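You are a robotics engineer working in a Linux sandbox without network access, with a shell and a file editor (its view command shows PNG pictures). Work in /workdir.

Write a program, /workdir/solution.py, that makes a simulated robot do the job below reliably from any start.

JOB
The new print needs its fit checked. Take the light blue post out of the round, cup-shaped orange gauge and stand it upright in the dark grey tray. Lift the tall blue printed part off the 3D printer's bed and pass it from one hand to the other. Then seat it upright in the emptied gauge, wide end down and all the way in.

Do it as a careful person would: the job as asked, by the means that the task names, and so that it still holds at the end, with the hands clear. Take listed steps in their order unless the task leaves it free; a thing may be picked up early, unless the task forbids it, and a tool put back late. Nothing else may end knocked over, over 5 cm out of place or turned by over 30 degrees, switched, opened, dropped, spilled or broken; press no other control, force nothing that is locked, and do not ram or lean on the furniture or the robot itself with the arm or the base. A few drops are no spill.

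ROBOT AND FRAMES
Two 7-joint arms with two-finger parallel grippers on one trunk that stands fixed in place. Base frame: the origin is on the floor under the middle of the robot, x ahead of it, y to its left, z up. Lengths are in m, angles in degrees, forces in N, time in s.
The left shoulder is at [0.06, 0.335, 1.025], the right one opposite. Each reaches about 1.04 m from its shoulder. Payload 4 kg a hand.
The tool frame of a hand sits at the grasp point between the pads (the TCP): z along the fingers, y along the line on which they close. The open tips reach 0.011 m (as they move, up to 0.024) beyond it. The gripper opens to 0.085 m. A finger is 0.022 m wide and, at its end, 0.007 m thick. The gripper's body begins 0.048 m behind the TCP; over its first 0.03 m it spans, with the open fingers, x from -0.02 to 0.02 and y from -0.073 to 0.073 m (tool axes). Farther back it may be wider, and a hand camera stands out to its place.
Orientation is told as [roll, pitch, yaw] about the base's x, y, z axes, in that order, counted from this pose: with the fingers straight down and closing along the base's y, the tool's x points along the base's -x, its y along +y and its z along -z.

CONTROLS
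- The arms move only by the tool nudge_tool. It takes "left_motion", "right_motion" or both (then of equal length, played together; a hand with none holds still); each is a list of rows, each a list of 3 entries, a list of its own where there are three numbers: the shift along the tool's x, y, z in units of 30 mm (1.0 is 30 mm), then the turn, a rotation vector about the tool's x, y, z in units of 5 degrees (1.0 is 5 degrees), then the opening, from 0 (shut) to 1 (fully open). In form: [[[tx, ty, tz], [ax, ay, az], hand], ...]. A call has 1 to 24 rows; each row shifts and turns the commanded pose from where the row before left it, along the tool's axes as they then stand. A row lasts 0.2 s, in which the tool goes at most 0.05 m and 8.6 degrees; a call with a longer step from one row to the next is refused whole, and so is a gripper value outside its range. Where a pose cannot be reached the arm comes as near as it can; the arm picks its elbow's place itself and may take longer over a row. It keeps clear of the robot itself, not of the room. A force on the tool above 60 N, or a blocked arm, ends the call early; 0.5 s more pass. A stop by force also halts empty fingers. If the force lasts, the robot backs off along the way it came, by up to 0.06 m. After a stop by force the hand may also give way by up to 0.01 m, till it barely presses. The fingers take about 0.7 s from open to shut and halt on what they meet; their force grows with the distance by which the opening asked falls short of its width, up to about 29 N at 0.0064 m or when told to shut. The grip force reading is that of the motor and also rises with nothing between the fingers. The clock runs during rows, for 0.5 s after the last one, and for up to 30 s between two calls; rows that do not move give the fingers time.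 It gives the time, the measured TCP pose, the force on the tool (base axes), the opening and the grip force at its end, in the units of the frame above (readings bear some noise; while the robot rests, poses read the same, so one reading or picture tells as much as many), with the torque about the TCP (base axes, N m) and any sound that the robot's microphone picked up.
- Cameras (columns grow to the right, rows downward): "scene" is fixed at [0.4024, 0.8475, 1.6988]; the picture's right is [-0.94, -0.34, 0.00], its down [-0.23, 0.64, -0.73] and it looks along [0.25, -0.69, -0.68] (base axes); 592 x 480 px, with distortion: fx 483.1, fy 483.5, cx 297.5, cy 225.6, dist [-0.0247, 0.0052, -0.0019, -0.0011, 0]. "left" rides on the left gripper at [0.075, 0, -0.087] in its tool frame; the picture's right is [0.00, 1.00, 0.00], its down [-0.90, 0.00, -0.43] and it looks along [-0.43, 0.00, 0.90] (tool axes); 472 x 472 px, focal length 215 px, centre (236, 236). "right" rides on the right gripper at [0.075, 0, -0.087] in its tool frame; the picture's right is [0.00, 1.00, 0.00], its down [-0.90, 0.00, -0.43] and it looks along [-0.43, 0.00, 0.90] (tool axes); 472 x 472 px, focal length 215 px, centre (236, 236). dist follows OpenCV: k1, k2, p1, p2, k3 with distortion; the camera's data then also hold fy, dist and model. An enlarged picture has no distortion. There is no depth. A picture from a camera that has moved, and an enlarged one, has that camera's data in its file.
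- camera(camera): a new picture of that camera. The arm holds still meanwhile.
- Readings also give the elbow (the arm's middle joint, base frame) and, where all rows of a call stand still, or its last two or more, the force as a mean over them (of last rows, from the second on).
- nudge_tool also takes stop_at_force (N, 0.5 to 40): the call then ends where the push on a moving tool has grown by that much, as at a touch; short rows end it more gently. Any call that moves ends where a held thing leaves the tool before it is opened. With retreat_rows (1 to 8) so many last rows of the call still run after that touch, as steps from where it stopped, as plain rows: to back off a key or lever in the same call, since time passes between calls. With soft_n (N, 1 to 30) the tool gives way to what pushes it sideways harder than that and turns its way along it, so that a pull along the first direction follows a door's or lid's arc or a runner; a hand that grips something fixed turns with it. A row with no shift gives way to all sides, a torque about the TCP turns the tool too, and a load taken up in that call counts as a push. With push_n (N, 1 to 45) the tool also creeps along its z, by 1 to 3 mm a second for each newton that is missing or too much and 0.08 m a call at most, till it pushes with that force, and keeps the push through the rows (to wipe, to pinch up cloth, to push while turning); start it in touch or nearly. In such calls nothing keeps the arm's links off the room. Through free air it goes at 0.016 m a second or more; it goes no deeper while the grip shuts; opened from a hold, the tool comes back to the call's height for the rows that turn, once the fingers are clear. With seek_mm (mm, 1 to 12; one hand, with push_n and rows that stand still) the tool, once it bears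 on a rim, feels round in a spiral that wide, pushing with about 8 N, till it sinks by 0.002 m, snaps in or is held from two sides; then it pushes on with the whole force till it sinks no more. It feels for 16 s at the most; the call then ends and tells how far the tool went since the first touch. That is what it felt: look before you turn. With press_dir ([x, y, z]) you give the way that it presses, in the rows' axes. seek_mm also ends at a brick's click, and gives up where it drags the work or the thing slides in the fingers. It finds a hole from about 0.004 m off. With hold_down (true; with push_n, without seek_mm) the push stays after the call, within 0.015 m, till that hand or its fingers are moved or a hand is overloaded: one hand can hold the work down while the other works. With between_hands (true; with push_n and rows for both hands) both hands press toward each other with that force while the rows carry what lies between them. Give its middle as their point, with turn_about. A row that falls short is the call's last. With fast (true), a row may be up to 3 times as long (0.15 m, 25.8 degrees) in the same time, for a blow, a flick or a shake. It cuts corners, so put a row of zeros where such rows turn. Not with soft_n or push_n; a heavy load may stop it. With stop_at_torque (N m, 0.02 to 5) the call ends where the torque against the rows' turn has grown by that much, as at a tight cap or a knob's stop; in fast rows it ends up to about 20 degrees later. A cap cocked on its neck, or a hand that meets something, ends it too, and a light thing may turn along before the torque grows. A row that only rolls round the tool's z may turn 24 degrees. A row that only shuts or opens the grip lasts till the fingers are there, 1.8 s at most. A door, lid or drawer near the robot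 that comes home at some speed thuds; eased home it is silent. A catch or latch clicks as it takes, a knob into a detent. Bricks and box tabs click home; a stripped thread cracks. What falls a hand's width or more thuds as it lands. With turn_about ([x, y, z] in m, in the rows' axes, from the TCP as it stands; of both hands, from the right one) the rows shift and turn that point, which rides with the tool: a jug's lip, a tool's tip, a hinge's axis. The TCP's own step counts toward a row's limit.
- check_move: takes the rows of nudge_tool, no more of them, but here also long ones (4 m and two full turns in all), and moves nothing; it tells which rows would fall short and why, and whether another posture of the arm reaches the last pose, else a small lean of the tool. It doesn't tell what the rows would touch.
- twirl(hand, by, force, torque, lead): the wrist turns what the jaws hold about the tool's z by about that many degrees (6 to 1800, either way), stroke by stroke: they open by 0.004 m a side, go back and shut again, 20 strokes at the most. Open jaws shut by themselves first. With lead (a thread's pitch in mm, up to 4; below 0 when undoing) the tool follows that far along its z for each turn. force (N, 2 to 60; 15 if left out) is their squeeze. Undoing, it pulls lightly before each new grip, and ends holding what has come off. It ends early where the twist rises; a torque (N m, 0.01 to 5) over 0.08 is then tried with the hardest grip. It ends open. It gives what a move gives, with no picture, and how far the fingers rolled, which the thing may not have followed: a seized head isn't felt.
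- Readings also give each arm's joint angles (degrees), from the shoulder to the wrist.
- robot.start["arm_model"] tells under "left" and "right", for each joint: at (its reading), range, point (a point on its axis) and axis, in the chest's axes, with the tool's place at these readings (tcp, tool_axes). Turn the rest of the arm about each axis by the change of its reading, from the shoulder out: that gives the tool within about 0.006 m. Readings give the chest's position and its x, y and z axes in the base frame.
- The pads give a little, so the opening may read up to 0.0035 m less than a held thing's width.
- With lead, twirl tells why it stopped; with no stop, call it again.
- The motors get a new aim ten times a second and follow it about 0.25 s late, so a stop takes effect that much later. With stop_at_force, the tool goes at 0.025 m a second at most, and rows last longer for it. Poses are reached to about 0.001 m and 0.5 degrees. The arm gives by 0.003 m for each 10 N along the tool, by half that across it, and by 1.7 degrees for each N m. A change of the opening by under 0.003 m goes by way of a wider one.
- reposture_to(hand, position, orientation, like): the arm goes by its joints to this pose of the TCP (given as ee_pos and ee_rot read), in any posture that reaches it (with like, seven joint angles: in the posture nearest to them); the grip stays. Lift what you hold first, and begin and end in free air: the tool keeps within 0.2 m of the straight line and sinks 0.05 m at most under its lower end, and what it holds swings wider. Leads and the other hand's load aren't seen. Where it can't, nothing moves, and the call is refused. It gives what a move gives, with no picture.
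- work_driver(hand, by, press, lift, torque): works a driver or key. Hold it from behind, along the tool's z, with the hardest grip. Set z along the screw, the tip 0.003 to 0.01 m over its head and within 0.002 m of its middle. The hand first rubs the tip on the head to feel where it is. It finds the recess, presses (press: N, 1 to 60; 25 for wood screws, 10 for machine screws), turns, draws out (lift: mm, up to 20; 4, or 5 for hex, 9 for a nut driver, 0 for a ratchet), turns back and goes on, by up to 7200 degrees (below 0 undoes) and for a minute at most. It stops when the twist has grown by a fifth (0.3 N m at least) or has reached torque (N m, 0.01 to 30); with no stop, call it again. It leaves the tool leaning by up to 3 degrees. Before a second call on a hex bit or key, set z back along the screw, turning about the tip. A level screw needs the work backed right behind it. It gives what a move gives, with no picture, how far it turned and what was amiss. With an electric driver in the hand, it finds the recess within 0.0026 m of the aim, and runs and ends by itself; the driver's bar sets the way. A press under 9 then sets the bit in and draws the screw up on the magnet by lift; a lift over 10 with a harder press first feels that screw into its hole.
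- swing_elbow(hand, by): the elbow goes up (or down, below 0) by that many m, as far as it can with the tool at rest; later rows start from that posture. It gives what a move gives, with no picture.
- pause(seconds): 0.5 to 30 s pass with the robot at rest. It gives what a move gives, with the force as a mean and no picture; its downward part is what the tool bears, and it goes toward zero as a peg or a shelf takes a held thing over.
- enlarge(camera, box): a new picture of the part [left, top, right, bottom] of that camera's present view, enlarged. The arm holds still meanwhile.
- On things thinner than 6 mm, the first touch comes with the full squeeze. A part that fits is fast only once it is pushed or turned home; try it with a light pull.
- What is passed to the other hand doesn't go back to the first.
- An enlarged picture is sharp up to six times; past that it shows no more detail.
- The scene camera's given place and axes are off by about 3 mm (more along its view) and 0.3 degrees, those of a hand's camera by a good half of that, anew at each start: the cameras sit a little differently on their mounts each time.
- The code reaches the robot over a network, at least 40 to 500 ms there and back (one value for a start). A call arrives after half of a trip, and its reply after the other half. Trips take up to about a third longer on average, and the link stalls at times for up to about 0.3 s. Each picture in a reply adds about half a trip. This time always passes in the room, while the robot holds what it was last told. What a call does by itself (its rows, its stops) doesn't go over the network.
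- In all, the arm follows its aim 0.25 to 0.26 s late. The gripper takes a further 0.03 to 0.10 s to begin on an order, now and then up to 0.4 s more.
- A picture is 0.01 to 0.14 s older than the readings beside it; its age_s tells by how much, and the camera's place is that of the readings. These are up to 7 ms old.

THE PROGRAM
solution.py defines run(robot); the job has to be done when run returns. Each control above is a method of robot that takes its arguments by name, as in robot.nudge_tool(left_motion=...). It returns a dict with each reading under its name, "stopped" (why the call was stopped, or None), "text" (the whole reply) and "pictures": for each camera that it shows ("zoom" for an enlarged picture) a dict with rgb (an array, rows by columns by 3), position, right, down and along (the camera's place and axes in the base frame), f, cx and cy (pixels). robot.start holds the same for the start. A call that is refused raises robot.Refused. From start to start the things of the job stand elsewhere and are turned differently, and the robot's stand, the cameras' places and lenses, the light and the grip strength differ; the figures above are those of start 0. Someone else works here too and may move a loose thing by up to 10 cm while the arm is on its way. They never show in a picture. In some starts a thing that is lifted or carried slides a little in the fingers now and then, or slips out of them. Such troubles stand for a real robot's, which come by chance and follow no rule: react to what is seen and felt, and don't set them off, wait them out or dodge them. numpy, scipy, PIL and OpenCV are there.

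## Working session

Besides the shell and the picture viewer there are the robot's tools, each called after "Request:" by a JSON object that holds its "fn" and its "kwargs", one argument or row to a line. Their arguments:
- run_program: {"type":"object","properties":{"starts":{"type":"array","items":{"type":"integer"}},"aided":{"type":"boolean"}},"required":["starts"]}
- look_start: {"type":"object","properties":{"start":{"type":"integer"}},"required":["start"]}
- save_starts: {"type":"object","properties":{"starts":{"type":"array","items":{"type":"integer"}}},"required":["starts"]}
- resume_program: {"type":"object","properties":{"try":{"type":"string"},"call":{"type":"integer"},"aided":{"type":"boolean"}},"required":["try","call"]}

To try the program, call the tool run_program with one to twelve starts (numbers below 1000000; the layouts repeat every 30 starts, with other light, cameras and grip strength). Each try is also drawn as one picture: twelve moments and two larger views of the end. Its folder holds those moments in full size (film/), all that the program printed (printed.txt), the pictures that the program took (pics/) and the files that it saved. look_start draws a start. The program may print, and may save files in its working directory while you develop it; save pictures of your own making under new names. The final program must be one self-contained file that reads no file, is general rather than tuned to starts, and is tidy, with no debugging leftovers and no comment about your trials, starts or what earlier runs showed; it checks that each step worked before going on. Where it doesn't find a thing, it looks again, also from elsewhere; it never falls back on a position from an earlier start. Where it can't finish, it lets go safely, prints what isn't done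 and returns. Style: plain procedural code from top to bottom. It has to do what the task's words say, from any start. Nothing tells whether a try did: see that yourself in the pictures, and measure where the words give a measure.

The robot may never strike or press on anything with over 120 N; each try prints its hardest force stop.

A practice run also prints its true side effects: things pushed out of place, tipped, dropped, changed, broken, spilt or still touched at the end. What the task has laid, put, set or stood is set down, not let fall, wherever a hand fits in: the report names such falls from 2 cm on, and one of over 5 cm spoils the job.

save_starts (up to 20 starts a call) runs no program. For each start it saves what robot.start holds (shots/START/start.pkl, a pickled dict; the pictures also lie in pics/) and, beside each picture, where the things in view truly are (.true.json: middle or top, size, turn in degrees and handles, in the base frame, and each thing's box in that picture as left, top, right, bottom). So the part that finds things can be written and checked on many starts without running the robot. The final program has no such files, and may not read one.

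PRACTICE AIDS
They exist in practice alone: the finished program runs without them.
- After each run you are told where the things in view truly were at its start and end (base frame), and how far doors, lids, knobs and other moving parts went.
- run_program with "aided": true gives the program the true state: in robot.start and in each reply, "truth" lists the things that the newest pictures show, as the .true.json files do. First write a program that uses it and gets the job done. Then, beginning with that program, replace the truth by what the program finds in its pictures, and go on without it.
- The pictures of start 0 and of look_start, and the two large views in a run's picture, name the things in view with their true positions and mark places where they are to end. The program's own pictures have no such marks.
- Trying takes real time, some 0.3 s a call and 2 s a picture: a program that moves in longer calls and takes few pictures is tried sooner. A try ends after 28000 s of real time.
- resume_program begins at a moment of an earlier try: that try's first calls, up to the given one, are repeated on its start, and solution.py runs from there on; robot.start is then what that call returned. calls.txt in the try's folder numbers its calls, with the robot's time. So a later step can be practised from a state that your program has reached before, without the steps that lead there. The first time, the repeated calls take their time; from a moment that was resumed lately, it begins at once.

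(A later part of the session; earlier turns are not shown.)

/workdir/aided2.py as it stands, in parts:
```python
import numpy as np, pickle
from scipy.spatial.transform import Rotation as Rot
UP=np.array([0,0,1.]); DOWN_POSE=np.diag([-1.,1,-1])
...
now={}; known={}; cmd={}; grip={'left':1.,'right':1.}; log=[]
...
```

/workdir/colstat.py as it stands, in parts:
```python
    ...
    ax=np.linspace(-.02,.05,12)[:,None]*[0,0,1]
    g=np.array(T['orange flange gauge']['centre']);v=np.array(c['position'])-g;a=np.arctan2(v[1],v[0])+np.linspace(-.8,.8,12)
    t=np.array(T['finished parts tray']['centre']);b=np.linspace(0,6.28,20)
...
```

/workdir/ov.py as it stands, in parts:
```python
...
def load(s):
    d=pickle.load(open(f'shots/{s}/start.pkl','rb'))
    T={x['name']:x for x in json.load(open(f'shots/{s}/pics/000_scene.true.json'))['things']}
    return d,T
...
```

```bash
cd /workdir; mkdir -p src; cat > src/a_head.py <<'E'
"""Fit check of a new print: post into the tray, part from the printer to the other hand and into the gauge."""
import cv2
import numpy as np
from scipy.optimize import least_squares
from scipy.spatial.transform import Rotation

UP = np.array([0.0, 0.0, 1.0])

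# The things are solids of revolution, given as convex sections of (radius, height) rings.
# The post and the printed part have the same shape; either is called a piece.
FOOT_RADIUS, SHAFT_RADIUS, PIECE_HEIGHT = 0.0315, 0.016, 0.138
PIECE = [[(FOOT_RADIUS, 0.0), (FOOT_RADIUS, 0.010), (SHAFT_RADIUS, 0.052)],
         [(SHAFT_RADIUS, 0.052), (SHAFT_RADIUS, 0.134), (0.012, PIECE_HEIGHT)]]
GAUGE_RADIUS, GAUGE_HEIGHT, GAUGE_FLOOR = 0.042, 0.030, 0.006
GAUGE = [[(GAUGE_RADIUS, 0.0), (GAUGE_RADIUS, 0.027), (0.037, GAUGE_HEIGHT)]]
TRAY_HALF, TRAY_HEIGHT, TRAY_FLOOR = np.array([0.100, 0.065]), 0.028, 0.004


def unit(vector):
    return vector / np.linalg.norm(vector)


def level(vector):
    return np.array([vector[0], vector[1], 0.0])


def bearing(vector):
    return np.degrees(np.arctan2(vector[1], vector[0]))


def toward(heading):
    return np.array([np.cos(np.radians(heading)), np.sin(np.radians(heading)), 0.0])


def turn(axis, degrees):
    return Rotation.from_rotvec(np.radians(degrees) * np.asarray(axis)).as_matrix()


def lean(axis):
    return np.degrees(np.arccos(np.clip(axis[2], -1, 1)))


E
cat > src/b_vision.py <<'E'
# ---------------------------------------------------------------- seeing

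def view_of(picture):
    """A picture without distortion, with its camera, its colour masks and their edge pixels."""
    rgb, f, cx, cy = picture["rgb"], picture["f"], picture["cx"], picture["cy"]
    if "dist" in picture:
        lens = np.array([[f, 0, cx], [0, picture["fy"], cy], [0, 0, 1.0]])
        plain = np.array([[f, 0, cx], [0, f, cy], [0, 0, 1.0]])
        rgb = cv2.undistort(rgb, lens, np.array(picture["dist"], float), None, plain)
    rgb = cv2.GaussianBlur(rgb, (0, 0), 0.6)
    hue, saturation, value = np.moveaxis(cv2.cvtColor(rgb, cv2.COLOR_RGB2HSV).astype(int), 2, 0)
    blueness = rgb[..., 2].astype(int) - rgb[..., 0]
    core = (hue >= 86) & (hue <= 106) & (saturation > 100) & (blueness > 14)
    fringe = cv2.dilate(core.astype(np.uint8), np.ones((3, 3), np.uint8)) > 0
    view = {"position": np.array(picture["position"], float), "f": f, "centre": np.array([cx, cy]) - 0.5,
            "axes": np.array([picture["right"], picture["down"], picture["along"]], float),
            "saturation": saturation, "value": value,
            "blue": fringe & (blueness > 10),
            "orange": (hue >= 5) & (hue <= 17) & (saturation > 125) & (value > 35)}
    for colour in ("blue", "orange"):
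        mask = cv2.morphologyEx(view[colour].astype(np.uint8), cv2.MORPH_CLOSE, np.ones((3, 3), np.uint8))
        blobs = cv2.findContours(mask, cv2.RETR_EXTERNAL, cv2.CHAIN_APPROX_NONE)[0]
        blobs = [blob for blob in blobs if cv2.contourArea(blob) > 40]
        view[colour] = cv2.drawContours(np.zeros_like(mask), blobs, -1, 1, cv2.FILLED)
        view[colour + " blobs"] = [blob[:, 0].astype(float) for blob in blobs]
    return view


def project(view, points):
    local = (np.asarray(points) - view["position"]) @ view["axes"].T
    return view["centre"] + view["f"] * local[..., :2] / np.maximum(local[..., 2:], 0.01)


def on_plane(view, pixels, height):
    """Where the rays of these pixels meet a level plane."""
    slopes = (np.asarray(pixels, float) - view["centre"]) / view["f"]
    rays = np.concatenate([slopes, np.ones_like(slopes[..., :1])], -1) @ view["axes"]
    return view["position"] + rays * (height - view["position"][2]) / np.minimum(rays[..., 2:], -0.02)


def pixels_per_metre(view, point):
    return view["f"] / max((point - view["position"]) @ view["axes"][2], 0.03)


def silhouette(view, shape, foot, axis):
    """The convex polygons that a solid covers in a view."""
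    across = unit(np.cross(axis, [0.6, 0.8, 0.0] if abs(axis[2]) > 0.7 else UP))
    angles = np.linspace(0, 2 * np.pi, 32, endpoint=False)[:, None]
    ring = np.cos(angles) * across + np.sin(angles) * np.cross(axis, across)
    polygons = []
    for section in shape:
        pixels = project(view, np.vstack([foot + height * axis + radius * ring for radius, height in section]))
        polygons.append(pixels[cv2.convexHull(pixels.astype(np.float32), returnPoints=False)[:, 0]])
    return polygons


def outside_by(polygons, pixels):
    """Signed distance of pixels from the union of convex polygons."""
    distances = []
    for corners in polygons:
        sides = np.roll(corners, -1, 0) - corners
        normals = np.c_[sides[:, 1], -sides[:, 0]] / np.maximum(np.hypot(*sides.T), 1e-9)[:, None]
        distances.append((pixels @ normals.T - (corners * normals).sum(1)).max(1))
    return np.min(distances, 0)


def edges_near(view, colour, polygons, margin):
    """Edge pixels of that colour close to a silhouette, leaving out the picture's border."""
    edges = np.vstack(view[colour + " blobs"] + [np.zeros((0, 2))])
    edges = edges[(edges > 1).all(1) & (edges < np.array(view[colour].shape[::-1]) - 2).all(1)]
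    return edges[outside_by(polygons, edges) < margin]


def fit(views, shape, colour, place, guess, spread):
    """Fit a solid's outline to the colour's edges. place(numbers) gives its foot and axis;
    spread tells how far each number is expected to be from its guess."""
    guess, spread = np.array(guess, float), np.array(spread, float)
    numbers = guess
    for margin, softness in ((0.030, 0.005), (0.008, 0.001)):
        foot, axis = place(numbers)
        evidence = []
        for view in views:
            scale = pixels_per_metre(view, foot + shape[-1][-1][1] / 2 * axis)
            edges = edges_near(view, colour, silhouette(view, shape, foot, axis), margin * scale)
            if len(edges) > 15:
                evidence.append((view, edges[::1 + len(edges) // 250], max(softness * scale, 0.8), min(1, scale / 900)))

        def misfit(steps):
            errors = [steps]
            for view, edges, soft, weight in evidence:
                off = (outside_by(silhouette(view, shape, *place(guess + steps * spread)), edges) + 0.5) / soft
                # An edge inside the outline may be that of something in front, so it counts for less.
                errors.append(weight * np.where(off > 0, 1.0, -0.7) * np.sqrt(np.log1p(off ** 2)))
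            return np.concatenate(errors)

        steps = least_squares(misfit, (numbers - guess) / spread, method="lm", max_nfev=120, xtol=1e-3, ftol=1e-4).x
        numbers = guess + steps * spread
    return place(numbers)


def agreement(view, shape, colour, foot, axis):
    """From 0 to 1: how much of a solid's outline the view shows as an edge of its colour."""
    polygons = silhouette(view, shape, foot, axis)
    outline = np.vstack([np.linspace(a, b, int(np.clip(np.hypot(*(b - a)), 1, 500)), endpoint=False)
                         for corners in polygons for a, b in zip(corners, np.roll(corners, -1, 0))])
    outline = outline[outside_by(polygons, outline) > -0.3]
    tolerance = max(1.8, 0.0018 * pixels_per_metre(view, foot + shape[-1][-1][1] / 2 * axis))
    edges = edges_near(view, colour, polygons, tolerance)
    if len(edges) < 25:
        return 0.0
    return float(np.mean(cKDTree(edges).query(outline)[0] < tolerance))


E
sed -i 's/^from scipy.spatial.transform import Rotation/from scipy.spatial import cKDTree\nfrom scipy.spatial.transform import Rotation/' src/a_head.py
cat > t1.py <<'E'
import pickle,glob,time,sys
exec(open('src/a_head.py').read()+open('src/b_vision.py').read())
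rng=np.random.default_rng(0)
def pics(f):
    log=pickle.load(open(f,'rb'));out={};tag='start';now={};T={}
    for n,k,r in log:
        now.update(r)
        if r.get('said'): 
            t=[s for s in r['said'] if ' t=' in s]
            if t: tag=t[0].split(' t=')[0].strip()
        T={**T,**{t['name'].split()[-1]:t for t in r.get('truth',[])}}
        for c,p in r.get('pictures',{}).items(): out.setdefault(tag,{})[c]=(p,T,dict(now))
    return out
if __name__=='__main__':
  res={}
  for f in sorted(glob.glob('runs/008_*/spy.pkl')):
    if 'start7' in f: continue
    P=pics(f)
    for tag,cams,n in [('start',['scene','left'],'post'),('pre post',['left'],'post'),('pre post',['left','scene'],'post'),('at post',['left'],'post'),('pre post',['left'],'gauge'),('pre part',['left'],'part'),('at part',['left'],'part'),('pre take',['right'],'part'),('take',['right'],'part'),('back',['right'],'part'),('back',['right'],'gauge')]:
        if tag not in P or cams[0] not in P[tag]: continue
        vs=[view_of(P[tag][c][0]) for c in cams];T=P[tag][cams[0]][1]
        shape,col=(GAUGE,'orange') if n=='gauge' else (PIECE,'blue')
        foot=np.array(T[n]['centre'])-UP*T[n]['size'][2]/2
        t0=time.time()
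        e,ax=fit(vs,shape,col,lambda x:(x,UP),foot+rng.normal(0,.005,3),[.02]*3)
        res.setdefault((tag,tuple(cams),n),[]).append(np.r_[1000*(e-foot),100*agreement(vs[0],shape,col,e,ax),1000*(time.time()-t0)])
  for k,v in res.items():
    v=np.array(v);print(k,'mean',v.mean(0).round(1),'sd',v.std(0).round(1)[:4],'max',abs(v).max(0).round(1)[:3],'minagree',v[:,3].min().round())
E
python3 t1.py
```

```text
('start', ('scene', 'left'), 'post') mean [-1.2  0.6  7.3 65.8 22.4] sd [5.7 2.  7.2 5.3] max [11.5  5.7 26.4] minagree 58.0
('pre post', ('left',), 'post') mean [ 2.7 -2.6 -1.2 77.8 13.3] sd [2.2 1.9 2.5 1.1] max [6.5 5.5 4.9] minagree 76.0
('pre post', ('left', 'scene'), 'post') mean [ 0.5 -0.9  1.1 74.2 25. ] sd [3.1 2.6 3.5 5.4] max [6.6 5.6 6.8] minagree 61.0
('at post', ('left',), 'post') mean [-0.3 -0.1  1.2 98.4 10.9] sd [1.7 1.5 1.8 1.5] max [2.5 2.9 4.9] minagree 96.0
('pre post', ('left',), 'gauge') mean [-1.1  0.2  4.  83.8  7.2] sd [1.8 1.7 2.1 0.6] max [4.2 3.3 7.6] minagree 82.0
('pre part', ('left',), 'part') mean [ 3.  -2.6 -2.5 89.2 10.8] sd [1.9 1.9 0.8 3.2] max [6.5 5.6 3.5] minagree 83.0
('at part', ('left',), 'part') mean [ 0.2 -0.8 -0.3 66.3 11.2] sd [1.4 1.6 0.9 3.9] max [3.1 3.9 1.7] minagree 56.0
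('pre take', ('right',), 'part') mean [ 0.2  0.  -0.3 76.  10.2] sd [2.6 2.4 2.4 3.7] max [5.  5.7 5.3] minagree 69.0
('take', ('right',), 'part') mean [ 0.7  0.1 -0.6 63.6 13. ] sd [2.  1.9 2.2 4.2] max [3.9 3.9 4.3] minagree 55.0
('back', ('right',), 'part') mean [ 3.4  3.6 10.2 61.3 18.2] sd [ 3.7  4.4 11.6 12. ] max [13.3 14.4 29.3] minagree 42.0
('back', ('right',), 'gauge') mean [-0.6 -0.4  2.1 85.1  7.6] sd [1.5 2.  2.8 1.1] max [2.8 3.5 6.6] minagree 83.0
```

```bash
cd /workdir; ls; ls runs; cat src/a_head.py; cat src/b_vision.py
```

```text
aided1.py
aided2.py
colstat.py
devlog.py
events.py
lib0.py
mont.py
ov.py
pics
prof.py
runs
shots
slides.py
solution.py
src
start0
t1.py
tab.py
topmap.py
v
003_start0
004_start0
005_start0
005_start1
005_start2
005_start3
005_start4
005_start5
006_start0
007_start0
008_start10
008_start11
008_start12
008_start13
008_start14
008_start15
008_start16
008_start17
008_start6
008_start7
008_start8
008_start9
"""Fit check of a new print: post into the tray, part from the printer to the other hand and into the gauge."""
import cv2
import numpy as np
from scipy.optimize import least_squares
from scipy.spatial import cKDTree
from scipy.spatial.transform import Rotation

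UP = np.array([0.0, 0.0, 1.0])

# The things are solids of revolution, given as convex sections of (radius, height) rings.
# The post and the printed part have the same shape; either is called a piece.
FOOT_RADIUS, SHAFT_RADIUS, PIECE_HEIGHT = 0.0315, 0.016, 0.138
PIECE = [[(FOOT_RADIUS, 0.0), (FOOT_RADIUS, 0.010), (SHAFT_RADIUS, 0.052)],
         [(SHAFT_RADIUS, 0.052), (SHAFT_RADIUS, 0.134), (0.012, PIECE_HEIGHT)]]
GAUGE_RADIUS, GAUGE_HEIGHT, GAUGE_FLOOR = 0.042, 0.030, 0.006
GAUGE = [[(GAUGE_RADIUS, 0.0), (GAUGE_RADIUS, 0.027), (0.037, GAUGE_HEIGHT)]]
TRAY_HALF, TRAY_HEIGHT, TRAY_FLOOR = np.array([0.100, 0.065]), 0.028, 0.004


def unit(vector):
    return vector / np.linalg.norm(vector)


def level(vector):
    return np.array([vector[0], vector[1], 0.0])


def bearing(vector):
    return np.degrees(np.arctan2(vector[1], vector[0]))


def toward(heading):
    return np.array([np.cos(np.radians(heading)), np.sin(np.radians(heading)), 0.0])


def turn(axis, degrees):
    return Rotation.from_rotvec(np.radians(degrees) * np.asarray(axis)).as_matrix()


def lean(axis):
    return np.degrees(np.arccos(np.clip(axis[2], -1, 1)))


# ---------------------------------------------------------------- seeing

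def view_of(picture):
    """A picture without distortion, with its camera, its colour masks and their edge pixels."""
    rgb, f, cx, cy = picture["rgb"], picture["f"], picture["cx"], picture["cy"]
    if "dist" in picture:
        lens = np.array([[f, 0, cx], [0, picture["fy"], cy], [0, 0, 1.0]])
        plain = np.array([[f, 0, cx], [0, f, cy], [0, 0, 1.0]])
        rgb = cv2.undistort(rgb, lens, np.array(picture["dist"], float), None, plain)
    rgb = cv2.GaussianBlur(rgb, (0, 0), 0.6)
    hue, saturation, value = np.moveaxis(cv2.cvtColor(rgb, cv2.COLOR_RGB2HSV).astype(int), 2, 0)
    blueness = rgb[..., 2].astype(int) - rgb[..., 0]
    core = (hue >= 86) & (hue <= 106) & (saturation > 100) & (blueness > 14)
    fringe = cv2.dilate(core.astype(np.uint8), np.ones((3, 3), np.uint8)) > 0
    view = {"position": np.array(picture["position"], float), "f": f, "centre": np.array([cx, cy]) - 0.5,
            "axes": np.array([picture["right"], picture["down"], picture["along"]], float),
            "saturation": saturation, "value": value,
            "blue": fringe & (blueness > 10),
            "orange": (hue >= 5) & (hue <= 17) & (saturation > 125) & (value > 35)}
    for colour in ("blue", "orange"):
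        mask = cv2.morphologyEx(view[colour].astype(np.uint8), cv2.MORPH_CLOSE, np.ones((3, 3), np.uint8))
        blobs = cv2.findContours(mask, cv2.RETR_EXTERNAL, cv2.CHAIN_APPROX_NONE)[0]
        blobs = [blob for blob in blobs if cv2.contourArea(blob) > 40]
        view[colour] = cv2.drawContours(np.zeros_like(mask), blobs, -1, 1, cv2.FILLED)
        view[colour + " blobs"] = [blob[:, 0].astype(float) for blob in blobs]
    return view


def project(view, points):
    local = (np.asarray(points) - view["position"]) @ view["axes"].T
    return view["centre"] + view["f"] * local[..., :2] / np.maximum(local[..., 2:], 0.01)


def on_plane(view, pixels, height):
    """Where the rays of these pixels meet a level plane."""
    slopes = (np.asarray(pixels, float) - view["centre"]) / view["f"]
    rays = np.concatenate([slopes, np.ones_like(slopes[..., :1])], -1) @ view["axes"]
    return view["position"] + rays * (height - view["position"][2]) / np.minimum(rays[..., 2:], -0.02)


def pixels_per_metre(view, point):
    return view["f"] / max((point - view["position"]) @ view["axes"][2], 0.03)


def silhouette(view, shape, foot, axis):
    """The convex polygons that a solid covers in a view."""
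    across = unit(np.cross(axis, [0.6, 0.8, 0.0] if abs(axis[2]) > 0.7 else UP))
    angles = np.linspace(0, 2 * np.pi, 32, endpoint=False)[:, None]
    ring = np.cos(angles) * across + np.sin(angles) * np.cross(axis, across)
    polygons = []
    for section in shape:
        pixels = project(view, np.vstack([foot + height * axis + radius * ring for radius, height in section]))
        polygons.append(pixels[cv2.convexHull(pixels.astype(np.float32), returnPoints=False)[:, 0]])
    return polygons


def outside_by(polygons, pixels):
    """Signed distance of pixels from the union of convex polygons."""
    distances = []
    for corners in polygons:
        sides = np.roll(corners, -1, 0) - corners
        normals = np.c_[sides[:, 1], -sides[:, 0]] / np.maximum(np.hypot(*sides.T), 1e-9)[:, None]
        distances.append((pixels @ normals.T - (corners * normals).sum(1)).max(1))
    return np.min(distances, 0)


def edges_near(view, colour, polygons, margin):
    """Edge pixels of that colour close to a silhouette, leaving out the picture's border."""
    edges = np.vstack(view[colour + " blobs"] + [np.zeros((0, 2))])
    edges = edges[(edges > 1).all(1) & (edges < np.array(view[colour].shape[::-1]) - 2).all(1)]
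    return edges[outside_by(polygons, edges) < margin]


def fit(views, shape, colour, place, guess, spread):
    """Fit a solid's outline to the colour's edges. place(numbers) gives its foot and axis;
    spread tells how far each number is expected to be from its guess."""
    guess, spread = np.array(guess, float), np.array(spread, float)
    numbers = guess
    for margin, softness in ((0.030, 0.005), (0.008, 0.001)):
        foot, axis = place(numbers)
        evidence = []
        for view in views:
            scale = pixels_per_metre(view, foot + shape[-1][-1][1] / 2 * axis)
            edges = edges_near(view, colour, silhouette(view, shape, foot, axis), margin * scale)
            if len(edges) > 15:
                evidence.append((view, edges[::1 + len(edges) // 250], max(softness * scale, 0.8), min(1, scale / 900)))

        def misfit(steps):
            errors = [steps]
            for view, edges, soft, weight in evidence:
                off = (outside_by(silhouette(view, shape, *place(guess + steps * spread)), edges) + 0.5) / soft
                # An edge inside the outline may be that of something in front, so it counts for less.
                errors.append(weight * np.where(off > 0, 1.0, -0.7) * np.sqrt(np.log1p(off ** 2)))
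            return np.concatenate(errors)

        steps = least_squares(misfit, (numbers - guess) / spread, method="lm", max_nfev=120, xtol=1e-3, ftol=1e-4).x
        numbers = guess + steps * spread
    return place(numbers)


def agreement(view, shape, colour, foot, axis):
    """From 0 to 1: how much of a solid's outline the view shows as an edge of its colour."""
    polygons = silhouette(view, shape, foot, axis)
    outline = np.vstack([np.linspace(a, b, int(np.clip(np.hypot(*(b - a)), 1, 500)), endpoint=False)
                         for corners in polygons for a, b in zip(corners, np.roll(corners, -1, 0))])
    outline = outline[outside_by(polygons, outline) > -0.3]
    tolerance = max(1.8, 0.0018 * pixels_per_metre(view, foot + shape[-1][-1][1] / 2 * axis))
    edges = edges_near(view, colour, polygons, tolerance)
    if len(edges) < 25:
        return 0.0
    return float(np.mean(cKDTree(edges).query(outline)[0] < tolerance))
```

```bash
cd /workdir; cat aided2.py; cat devlog.py; cat ov.py; cat t1.py; cat events.py; cat mont.py
```

```text
import numpy as np, pickle
from scipy.spatial.transform import Rotation as Rot
UP=np.array([0,0,1.]); DOWN_POSE=np.diag([-1.,1,-1])
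SH={'left':np.array([.06,.335,1.025]),'right':np.array([.06,-.335,1.025])}
now={}; known={}; cmd={}; grip={'left':1.,'right':1.}; log=[]
def note(r):
    now.update({k:v for k,v in r.items() if k!='pictures'}); known.update({t['name']:t for t in r.get('truth',[])}); return r
def pose(h):
    return np.array(now[h+'_ee_pos']), Rot.from_euler('xyz',now[h+'_ee_rot'],degrees=True).as_matrix()@DOWN_POSE
def aim(head,dip):
    h,d=np.radians([head,dip])
    z=np.array([np.cos(d)*np.cos(h),np.cos(d)*np.sin(h),-np.sin(d)]);x=np.array([np.sin(d)*np.cos(h),np.sin(d)*np.sin(h),np.cos(d)])
    return np.c_[x,np.cross(z,x),z]
def rows_to(h,way,step):
    p,R=cmd.get(h) or pose(h);rows=[]
    for q,S in way:
        rv=Rot.from_matrix(R.T@S).as_rotvec()
        n=int(max(1,np.ceil(np.linalg.norm(q-p)/step),np.ceil(np.degrees(np.linalg.norm(rv))/8)))
        for i in range(n):
            rows.append([(R.T@(q-p)/n/.03).tolist(),(np.degrees(rv)/n/5).tolist(),grip[h]]);R=R@Rot.from_rotvec(rv/n).as_matrix()
        p=q
    return rows
def show(tag,h):
    print(f"{tag:14s} t={now['t']:.1f} {h} {now[h+'_ee_pos']} {now[h+'_ee_rot']} F{now[h+'_contact_force']} T{now[h+'_torque']} o={now[h+'_opening']} g={now[h+'_grasp_force']} q={now[h+'_joint angles']} stop={now['stopped']}")
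    x=[l for l in now['text'].split('\n') if not l.startswith(('left_','right_','chest','t:','left joints','right joints'))]
    if x: print('      TEXT',x)
    for t in now.get('truth',[]):
        if 'printed' in t['name'] or 'gauge' in t['name'] or 'tray' in t['name']: print('         ',t['name'],t['centre'],t['tilt'],'rel',np.round(np.array(t['centre'])-now[h+'_ee_pos'],3))
def go(robot,h,way,step=.04,tag='',**kw):
    rows=rows_to(h,way,step)
    for i in range(0,len(rows),24):
        r=note(robot.nudge_tool(**{h+'_motion':rows[i:i+24]},**kw))
        if r['stopped']: break
    cmd[h]=pose(h) if r['stopped'] or 'reach' in r['text'] else way[-1]
    show(tag,h); print('      err',np.round(pose(h)[0]-way[-1][0],4))
    return r
def fingers(robot,h,v):
    grip[h]=v;note(robot.nudge_tool(**{h+'_motion':[[[0,0,0],[0,0,0],v]]*2}));show('fingers',h)
def snap(robot,tag,*cams):
    for c in cams:
        r=robot.camera(camera=c)
        log.append((tag,c,r['pictures'][c],r.get('truth'),dict(now)))
        now['truth']=r.get('truth')
    for t in now['truth']: known[t['name']]=t
def true(n):
    return np.array(known[n]['centre'])
def head(h,p): return np.degrees(np.arctan2(*(p-SH[h])[[1,0]]))

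def run(robot):
    note(robot.start)
    POST,PART,TRAY,GAUGE='light blue printed post','blue printed part','finished parts tray','orange flange gauge'
    foot=true(POST)-.069*UP
    L='left';Rr='right'
    p,R=pose(L)
    S=aim(head(L,foot)-30,35);g=foot+.075*UP
    go(robot,L,[(p+.03*UP,aim(-100,80)),(g-.12*S[:,2]+.08*UP,aim(head(L,foot)-30,55)),(g-.12*S[:,2],S)],tag='pre post')
    snap(robot,'prepost','left','scene')
    foot=true(POST)-.069*UP;g=foot+.075*UP
    go(robot,L,[(g-.12*S[:,2],S),(g,S)],.025,tag='at post')
    snap(robot,'atpost','left')
    fingers(robot,L,0)
    go(robot,L,[(g+.07*UP,S)],.012,tag='lift post')
    snap(robot,'lifted','left','scene')
    if now['left_opening']<.02: return print('LOST')
    t=true(TRAY);t[2]=.907;S=aim(head(L,t)-20,35)
    go(robot,L,[(t+.155*UP,S)],.03,tag='over tray')
    snap(robot,'overtray','left','scene')
    if now['left_opening']<.02: return print('LOST')
    t=true(TRAY);t[2]=.907
    go(robot,L,[(t+.155*UP,S)],.03,tag='over tray')
    go(robot,L,[(t+.065*UP,S)],.005,tag='down',stop_at_force=3)
    fingers(robot,L,1)
    p,R=pose(L)
    go(robot,L,[(p-.08*R[:,2],R),(p-.1*R[:,2]+.1*UP,R)],tag='back')
    snap(robot,'placed','left','scene')
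    foot=true(PART)-.069*UP;S=aim(-30,10);g=foot+.098*UP
    go(robot,L,[(g-.17*S[:,2]+.03*UP,S),(g-.13*S[:,2],S)],tag='pre part')
    snap(robot,'prepart','left','scene')
    foot=true(PART)-.069*UP;g=foot+.098*UP
    go(robot,L,[(g-.13*S[:,2],S),(g,S)],.025,tag='at part')
    snap(robot,'atpart','left')
    fingers(robot,L,0)
    go(robot,L,[(g+.035*UP,S)],.005,tag='lift part')
    snap(robot,'partlifted','left','scene')
    if now['left_opening']<.02: return print('LOST')
    H=g+.035*UP+.25*np.array([-.707,.707,0])
    S=aim(-55,10)
    go(robot,L,[(H,S)],.03,tag='handover')
    p,R=pose(Rr);S=aim(50,12);g=H-.031*UP
    go(robot,Rr,[(p+.03*UP,aim(100,75)),(g-.13*S[:,2]+.04*UP,aim(50,35)),(g-.13*S[:,2],S)],tag='pre take')
    snap(robot,'pretake','right','left','scene')
    if now['left_opening']<.02: return print('LOST')
    g=true(PART)-.002*UP
    go(robot,Rr,[(g,S)],.02,tag='take')
    snap(robot,'attake','right','left','scene')
    fingers(robot,Rr,0);show('both',L)
    if now['right_opening']<.02: return print('MISSED')
    fingers(robot,L,1)
    p,R=pose(L)
    go(robot,L,[(p-.12*R[:,2],R),(p-.2*R[:,2]+.08*UP,R)],tag='left back')
    snap(robot,'taken','right','left','scene')
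    if now['right_opening']<.02: return print('LOST')
    c=true(GAUGE);c[2]=.906;S=aim(head(Rr,c),12)
    p,R=pose(Rr)
    go(robot,Rr,[(np.r_[c[:2],p[2]],S),(c+.14*UP,S)],.03,tag='over gauge')
    snap(robot,'overgauge','right','left','scene')
    if now['right_opening']<.02: return print('LOST')
    h=Rr;p0,R0=pose(h)
    rel=R0.T@(true(PART)-.069*UP-p0)
    e=-R0[:,1];e[2]=0;e/=np.linalg.norm(e);side=np.cross(UP,e)
    G=true(GAUGE);G[2]=.93
    def at(c,th):
        R=Rot.from_rotvec(side*np.radians(th)).as_matrix()@R0
        return c-R@rel,R
    go(robot,h,[at(G-.005*e+.012*UP,10)],.01)
    go(robot,h,[at(G-.005*e+.0015*UP,10)],.003,stop_at_force=2)
    dz=pose(h)[0][2]-at(G,10)[0][2]
    go(robot,h,[at(G+.000*e+dz*UP,10),at(G+.003*e+.0005*UP,10)],.001,stop_at_force=6)
    go(robot,h,[at(G+(.003+.0005*i)*e+(.0005-.0012*i)*UP,10-2*i) for i in range(1,6)],.003,stop_at_force=6)
    go(robot,h,[at(G+.0055*e-.03*UP,0)],.004,stop_at_force=6)
    fingers(robot,Rr,1)
    p,R=pose(Rr)
    go(robot,Rr,[(p-.1*R[:,2],R),(p-.12*R[:,2]+.06*UP,R)],tag='back')
    snap(robot,'end','right','scene')
    print('.'*160,'END')

# ---------------- development wrapper ----------------
import pickle as _pk, builtins as _bi, traceback as _tb, time as _tm
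_run=run
class _Spy:
    def __init__(s,r): s.r=r; s.start=r.start; s.Refused=r.Refused; s.log=[('start',{},r.start)]; s.truth=r.start.get('truth')
    def __getattr__(s,n):
        f=getattr(s.r,n)
        def g(**k):
            x=f(**k); s.log.append((n,k,x)); return x
        return g
def run(robot):
    spy=_Spy(robot); out=open('out.txt','w')
    def pr(*a,**k):
        _bi.print(f'[{len(spy.log)-1}]',*a,**k,file=out); spy.log[-1][2].setdefault('said',[]).append(' '.join(map(str,a)))
    globals()['print']=pr; globals()['_spy']=spy
    try: _run(spy)
    except BaseException:
        _bi.print(_tb.format_exc()); raise
    finally:
        out.close(); _pk.dump(spy.log,open('spy.pkl','wb'))
        _bi.print(open('out.txt').read()[-160:])
import json,pickle,numpy as np,cv2
def proj(c,P):
    d=np.atleast_2d(P)-np.array(c['position'])
    z=d@np.array(c['along']);x=d@np.array(c['right'])/z;y=d@np.array(c['down'])/z
    if 'dist' in c:
        k1,k2,p1,p2,k3=c['dist'];r2=x*x+y*y;k=1+k1*r2+k2*r2*r2+k3*r2**3
        x,y=x*k+2*p1*x*y+p2*(r2+2*x*x),y*k+p1*(r2+2*y*y)+2*p2*x*y
    return np.c_[c['cx']+c['f']*x,c['cy']+c.get('fy',c['f'])*y]
def ray(c,u,v):
    d=np.array(c['along'])+np.array(c['right'])*(u-c['cx'])/c['f']+np.array(c['down'])*(v-c['cy'])/c.get('fy',c['f'])
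    return d/np.linalg.norm(d)
def load(s):
    d=pickle.load(open(f'shots/{s}/start.pkl','rb'))
    T={x['name']:x for x in json.load(open(f'shots/{s}/pics/000_scene.true.json'))['things']}
    return d,T
if __name__=='__main__':
    tiles=[]
    for s in [3,7,24,4]:
        d,T=load(s);c=d['pictures']['scene']
        p=np.array(T['blue printed part']['centre']);p[2]=0
        U=np.array([.7071,.7071,0]);W=np.array([.7071,-.7071,0]);Z=np.array([0,0,1.])
        im=cv2.resize(c['rgb'],None,fx=3,fy=3,interpolation=cv2.INTER_CUBIC)
        im=(255*(im/255.)**0.6).astype(np.uint8)
        def line(a,b,col):
            q=(proj(c,[p+a[0]*U+a[1]*W+a[2]*Z,p+b[0]*U+b[1]*W+b[2]*Z])+.5)*3
            cv2.line(im,tuple(q[0].astype(int)),tuple(q[1].astype(int)),col,1,cv2.LINE_AA)
        w=0.0
        for u in [-.2,-.15,-.1,0,.1,.15,.2]: line((u,w,.9),(u,w,1.35),(0,255,0))
        for z in [.9,1.0,1.1,1.2,1.25,1.3,1.35]: line((-.2,w,z),(.2,w,z),(255,255,0))
        cu,cv=(proj(c,p+1.1*Z)[0]*3).astype(int)
        x0=max(0,cu-400);y0=max(0,cv-420)
        tiles.append(cv2.copyMakeBorder(im,0,900,0,900,0)[y0:y0+760,x0:x0+800])
    cv2.imwrite('v/a.png',np.vstack([np.hstack(tiles[:2]),np.hstack(tiles[2:])])[:,:,::-1])
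import pickle,glob,time,sys
exec(open('src/a_head.py').read()+open('src/b_vision.py').read())
rng=np.random.default_rng(0)
def pics(f):
    log=pickle.load(open(f,'rb'));out={};tag='start';now={};T={}
    for n,k,r in log:
        now.update(r)
        if r.get('said'): 
            t=[s for s in r['said'] if ' t=' in s]
            if t: tag=t[0].split(' t=')[0].strip()
        T={**T,**{t['name'].split()[-1]:t for t in r.get('truth',[])}}
        for c,p in r.get('pictures',{}).items(): out.setdefault(tag,{})[c]=(p,T,dict(now))
    return out
if __name__=='__main__':
  res={}
  for f in sorted(glob.glob('runs/008_*/spy.pkl')):
    if 'start7' in f: continue
    P=pics(f)
    for tag,cams,n in [('start',['scene','left'],'post'),('pre post',['left'],'post'),('pre post',['left','scene'],'post'),('at post',['left'],'post'),('pre post',['left'],'gauge'),('pre part',['left'],'part'),('at part',['left'],'part'),('pre take',['right'],'part'),('take',['right'],'part'),('back',['right'],'part'),('back',['right'],'gauge')]:
        if tag not in P or cams[0] not in P[tag]: continue
        vs=[view_of(P[tag][c][0]) for c in cams];T=P[tag][cams[0]][1]
        shape,col=(GAUGE,'orange') if n=='gauge' else (PIECE,'blue')
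        foot=np.array(T[n]['centre'])-UP*T[n]['size'][2]/2
        t0=time.time()
        e,ax=fit(vs,shape,col,lambda x:(x,UP),foot+rng.normal(0,.005,3),[.02]*3)
        res.setdefault((tag,tuple(cams),n),[]).append(np.r_[1000*(e-foot),100*agreement(vs[0],shape,col,e,ax),1000*(time.time()-t0)])
  for k,v in res.items():
    v=np.array(v);print(k,'mean',v.mean(0).round(1),'sd',v.std(0).round(1)[:4],'max',abs(v).max(0).round(1)[:3],'minagree',v[:,3].min().round())
import pickle,sys,numpy as np
from scipy.spatial.transform import Rotation as Rot
N={'light blue printed post':'post','blue printed part':'part','finished parts tray':'tray','orange flange gauge':'gauge'}
for f in sys.argv[1:]:
    log=pickle.load(open(f+'/spy.pkl','rb'));print(f,len(log))
    prev={};prel={};now={};was={}
    for i,(n,k,r) in enumerate(log):
        now.update(r)
        tag=(r.get('said') or [''])[0][:12]
        if 'heard' in r['text']: print('   ',i,tag,[l for l in r['text'].split('\n') if 'heard' in l])
        if 'reach' in r['text'] and n!='check_move': print('   ',i,tag,[l[:150] for l in r['text'].split('\n') if 'reach' in l])
        for t in r.get('truth',[]):
            if t['name'] not in N: continue
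            m=N[t['name']];c=np.array(t['centre']);held=None
            for h in('left','right'):
                if m in('post','part') and .015<now[h+'_opening']<.07 and np.linalg.norm(c-now[h+'_ee_pos'])<.09: held=h
            if held:
                R=Rot.from_euler('xyz',now[held+'_ee_rot'],degrees=True).as_matrix()
                rel=R.T@(c-now[held+'_ee_pos'])
                if (m,held) in prel and np.linalg.norm(rel-prel[m,held])>.004: print('   ',i,tag,'t',now['t'],m,'slid in',held,np.round(1000*R@(rel-prel[m,held])),'tilt',t['tilt'],'open',now[held+'_opening'])
                prel[m,held]=rel
            else:
                prel={k:v for k,v in prel.items() if k[0]!=m}
                if m in prev and np.linalg.norm(c-prev[m])>.008: print('   ',i,tag,'t',now['t'],m,'moved',prev[m],'->',c,'tilt',t['tilt'],'yaw',t['yaw'],'was held',was.get(m))
            prev[m]=c;was[m]=held
    T={N[t['name']]:t for t in log[-1][2].get('truth',[]) if t['name'] in N}
    print('    end',{m:(t['centre'],t['tilt']) for m,t in T.items() if m in('post','part')})
import sys
from PIL import Image
def mont(files,out,cols,scale=1):
    ims=[Image.open(f).convert('RGB') for f in files]
    w=max(i.width for i in ims);h=max(i.height for i in ims)
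    rows=(len(ims)+cols-1)//cols
    M=Image.new('RGB',(w*cols,h*rows))
    for k,i in enumerate(ims): M.paste(i,((k%cols)*w,(k//cols)*h))
    if scale!=1: M=M.resize((int(M.width*scale),int(M.height*scale)),Image.LANCZOS)
    M.save(out)
if __name__=='__main__':
    mont(sys.argv[4:],sys.argv[1],int(sys.argv[2]),float(sys.argv[3]))
```

View /workdir/start0/pics/000_scene.png

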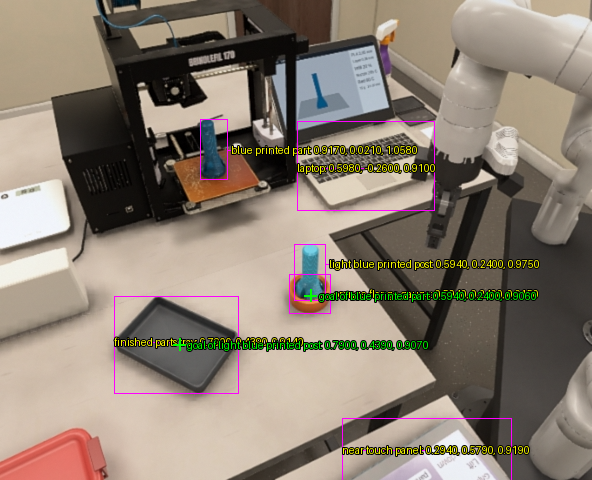

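```bash
cd /workdir; python3 mont.py v/a.png 4 0.8 $(for s in 1 2 3 4 5 6 7 8 9 10 11 12; do echo shots/$s/pics/000_scene.png; done); python3 -c "
from ov import *
d,T=load(3)
for k,v in T.items(): print(k,v)
print(d.keys()); print(d['arm_model']['left'])
"; ls runs/008_start6 runs/008_start6/pics | head -60
```

```text
light blue printed post {'name': 'light blue printed post', 'centre': [0.569, 0.216, 0.975], 'size': [0.063, 0.063, 0.138], 'yaw': 45.0, 'tilt': 0, 'foot_top_z': [0.906, 1.044], 'box': [281, 251, 311, 311]}
finished parts tray {'name': 'finished parts tray', 'centre': [0.645, 0.478, 0.914], 'size': [0.2, 0.13, 0.028], 'yaw': -27.0, 'tilt': 0, 'foot_top_z': [0.9, 0.928], 'box': [128, 315, 223, 410]}
blue printed part {'name': 'blue printed part', 'centre': [0.917, 0.021, 1.058], 'size': [0.063, 0.063, 0.138], 'yaw': 45.0, 'tilt': 0, 'foot_top_z': [0.989, 1.127], 'box': [224, 136, 250, 195]}
orange flange gauge {'name': 'orange flange gauge', 'centre': [0.569, 0.216, 0.915], 'size': [0.084, 0.084, 0.03], 'yaw': 45.0, 'tilt': 0, 'foot_top_z': [0.9, 0.93], 'box': [276, 290, 317, 326]}
near touch panel {'name': 'near touch panel', 'centre': [0.294, 0.579, 0.919], 'size': [0.27, 0.2, 0.039], 'yaw': 49.0, 'tilt': 0, 'foot_top_z': [0.9, 0.939], 'box': [187, 432, 374, 483]}
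laptop {'name': 'laptop', 'centre': [0.598, -0.26, 0.91], 'size': [0.372, 0.273, 0.02], 'yaw': 45.0, 'tilt': 0, 'foot_top_z': [0.9, 0.92], 'box': [327, 184, 496, 249]}
rubber stamp {'name': 'rubber stamp', 'centre': [0.3, -0.378, 0.939], 'size': [0.062, 0.032, 0.078], 'yaw': 45.0, 'tilt': 0, 'foot_top_z': [0.9, 0.978], 'handles': [[0.3, -0.378, 0.961]]}
dict_keys(['stopped', 'text', 't', 'left_ee_pos', 'left_ee_rot', 'left_contact_force', 'left_torque', 'left_opening', 'left_grasp_force', 'left_joint angles', 'left_elbow', 'right_ee_pos', 'right_ee_rot', 'right_contact_force', 'right_torque', 'right_opening', 'right_grasp_force', 'right_joint angles', 'right_elbow', 'chest position', 'chest axes', 'pictures', 'arm_model'])
{'at': [82.63, -13.93, 59.67, 85.44, 12.27, 101.45, 158.81], 'range': [[-175.0, 175.0], [-126.0, 126.0], [-175.0, 175.0], [2.0, 145.0], [-175.0, 175.0], [-117.0, 117.0], [-175.0, 175.0]], 'point': [[0.06, 0.33, -0.1284], [0.0653, 0.3307, 0.0], [0.0652, 0.3817, 0.2042], [0.0561, 0.4263, 0.4097], [0.244, 0.3465, 0.4524], [0.3408, 0.3088, 0.4734], [0.3407, 0.3087, 0.3059]], 'axis': [[0.0, 0.0, -1.0], [0.9917, 0.1283, 0.0], [-0.0309, 0.2388, 0.9706], [0.3933, 0.8956, -0.2078], [0.9135, -0.3551, 0.1984], [0.3622, 0.9321, 0.0005], [0.0, 0.0006, -1.0]], 'slides': [False, False, False, False, False, False, False], 'tcp': [0.3407, 0.3088, 0.1639], 'tool_axes': [[-1.0, 0.0007, 0.0], [0.0007, 1.0, 0.0006], [0.0, 0.0006, -1.0]]}
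runs/008_start6:
calls.txt
film
film.png
out.txt
pics
printed.txt
solution.py
spy.pkl

runs/008_start6/pics:
000_left.json
000_left.png
000_right.json
000_right.png
000_scene.json
000_scene.png
003_left.json
003_left.png
004_scene.json
004_scene.png
006_left.json
006_left.png
010_left.json
010_left.png
011_scene.json
011_scene.png
013_left.json
013_left.png
014_scene.json
014_scene.png
020_left.json
020_left.png
021_scene.json
021_scene.png
023_left.json
023_left.png
024_scene.json
024_scene.png
026_left.json
026_left.png
030_left.json
030_left.png
031_scene.json
031_scene.png
035_right.json
035_right.png
036_left.json
036_left.png
037_scene.json
037_scene.png
039_right.json
039_right.png
040_left.json
040_left.png
041_scene.json
041_scene.png
046_right.json
046_right.png
047_left.json
```

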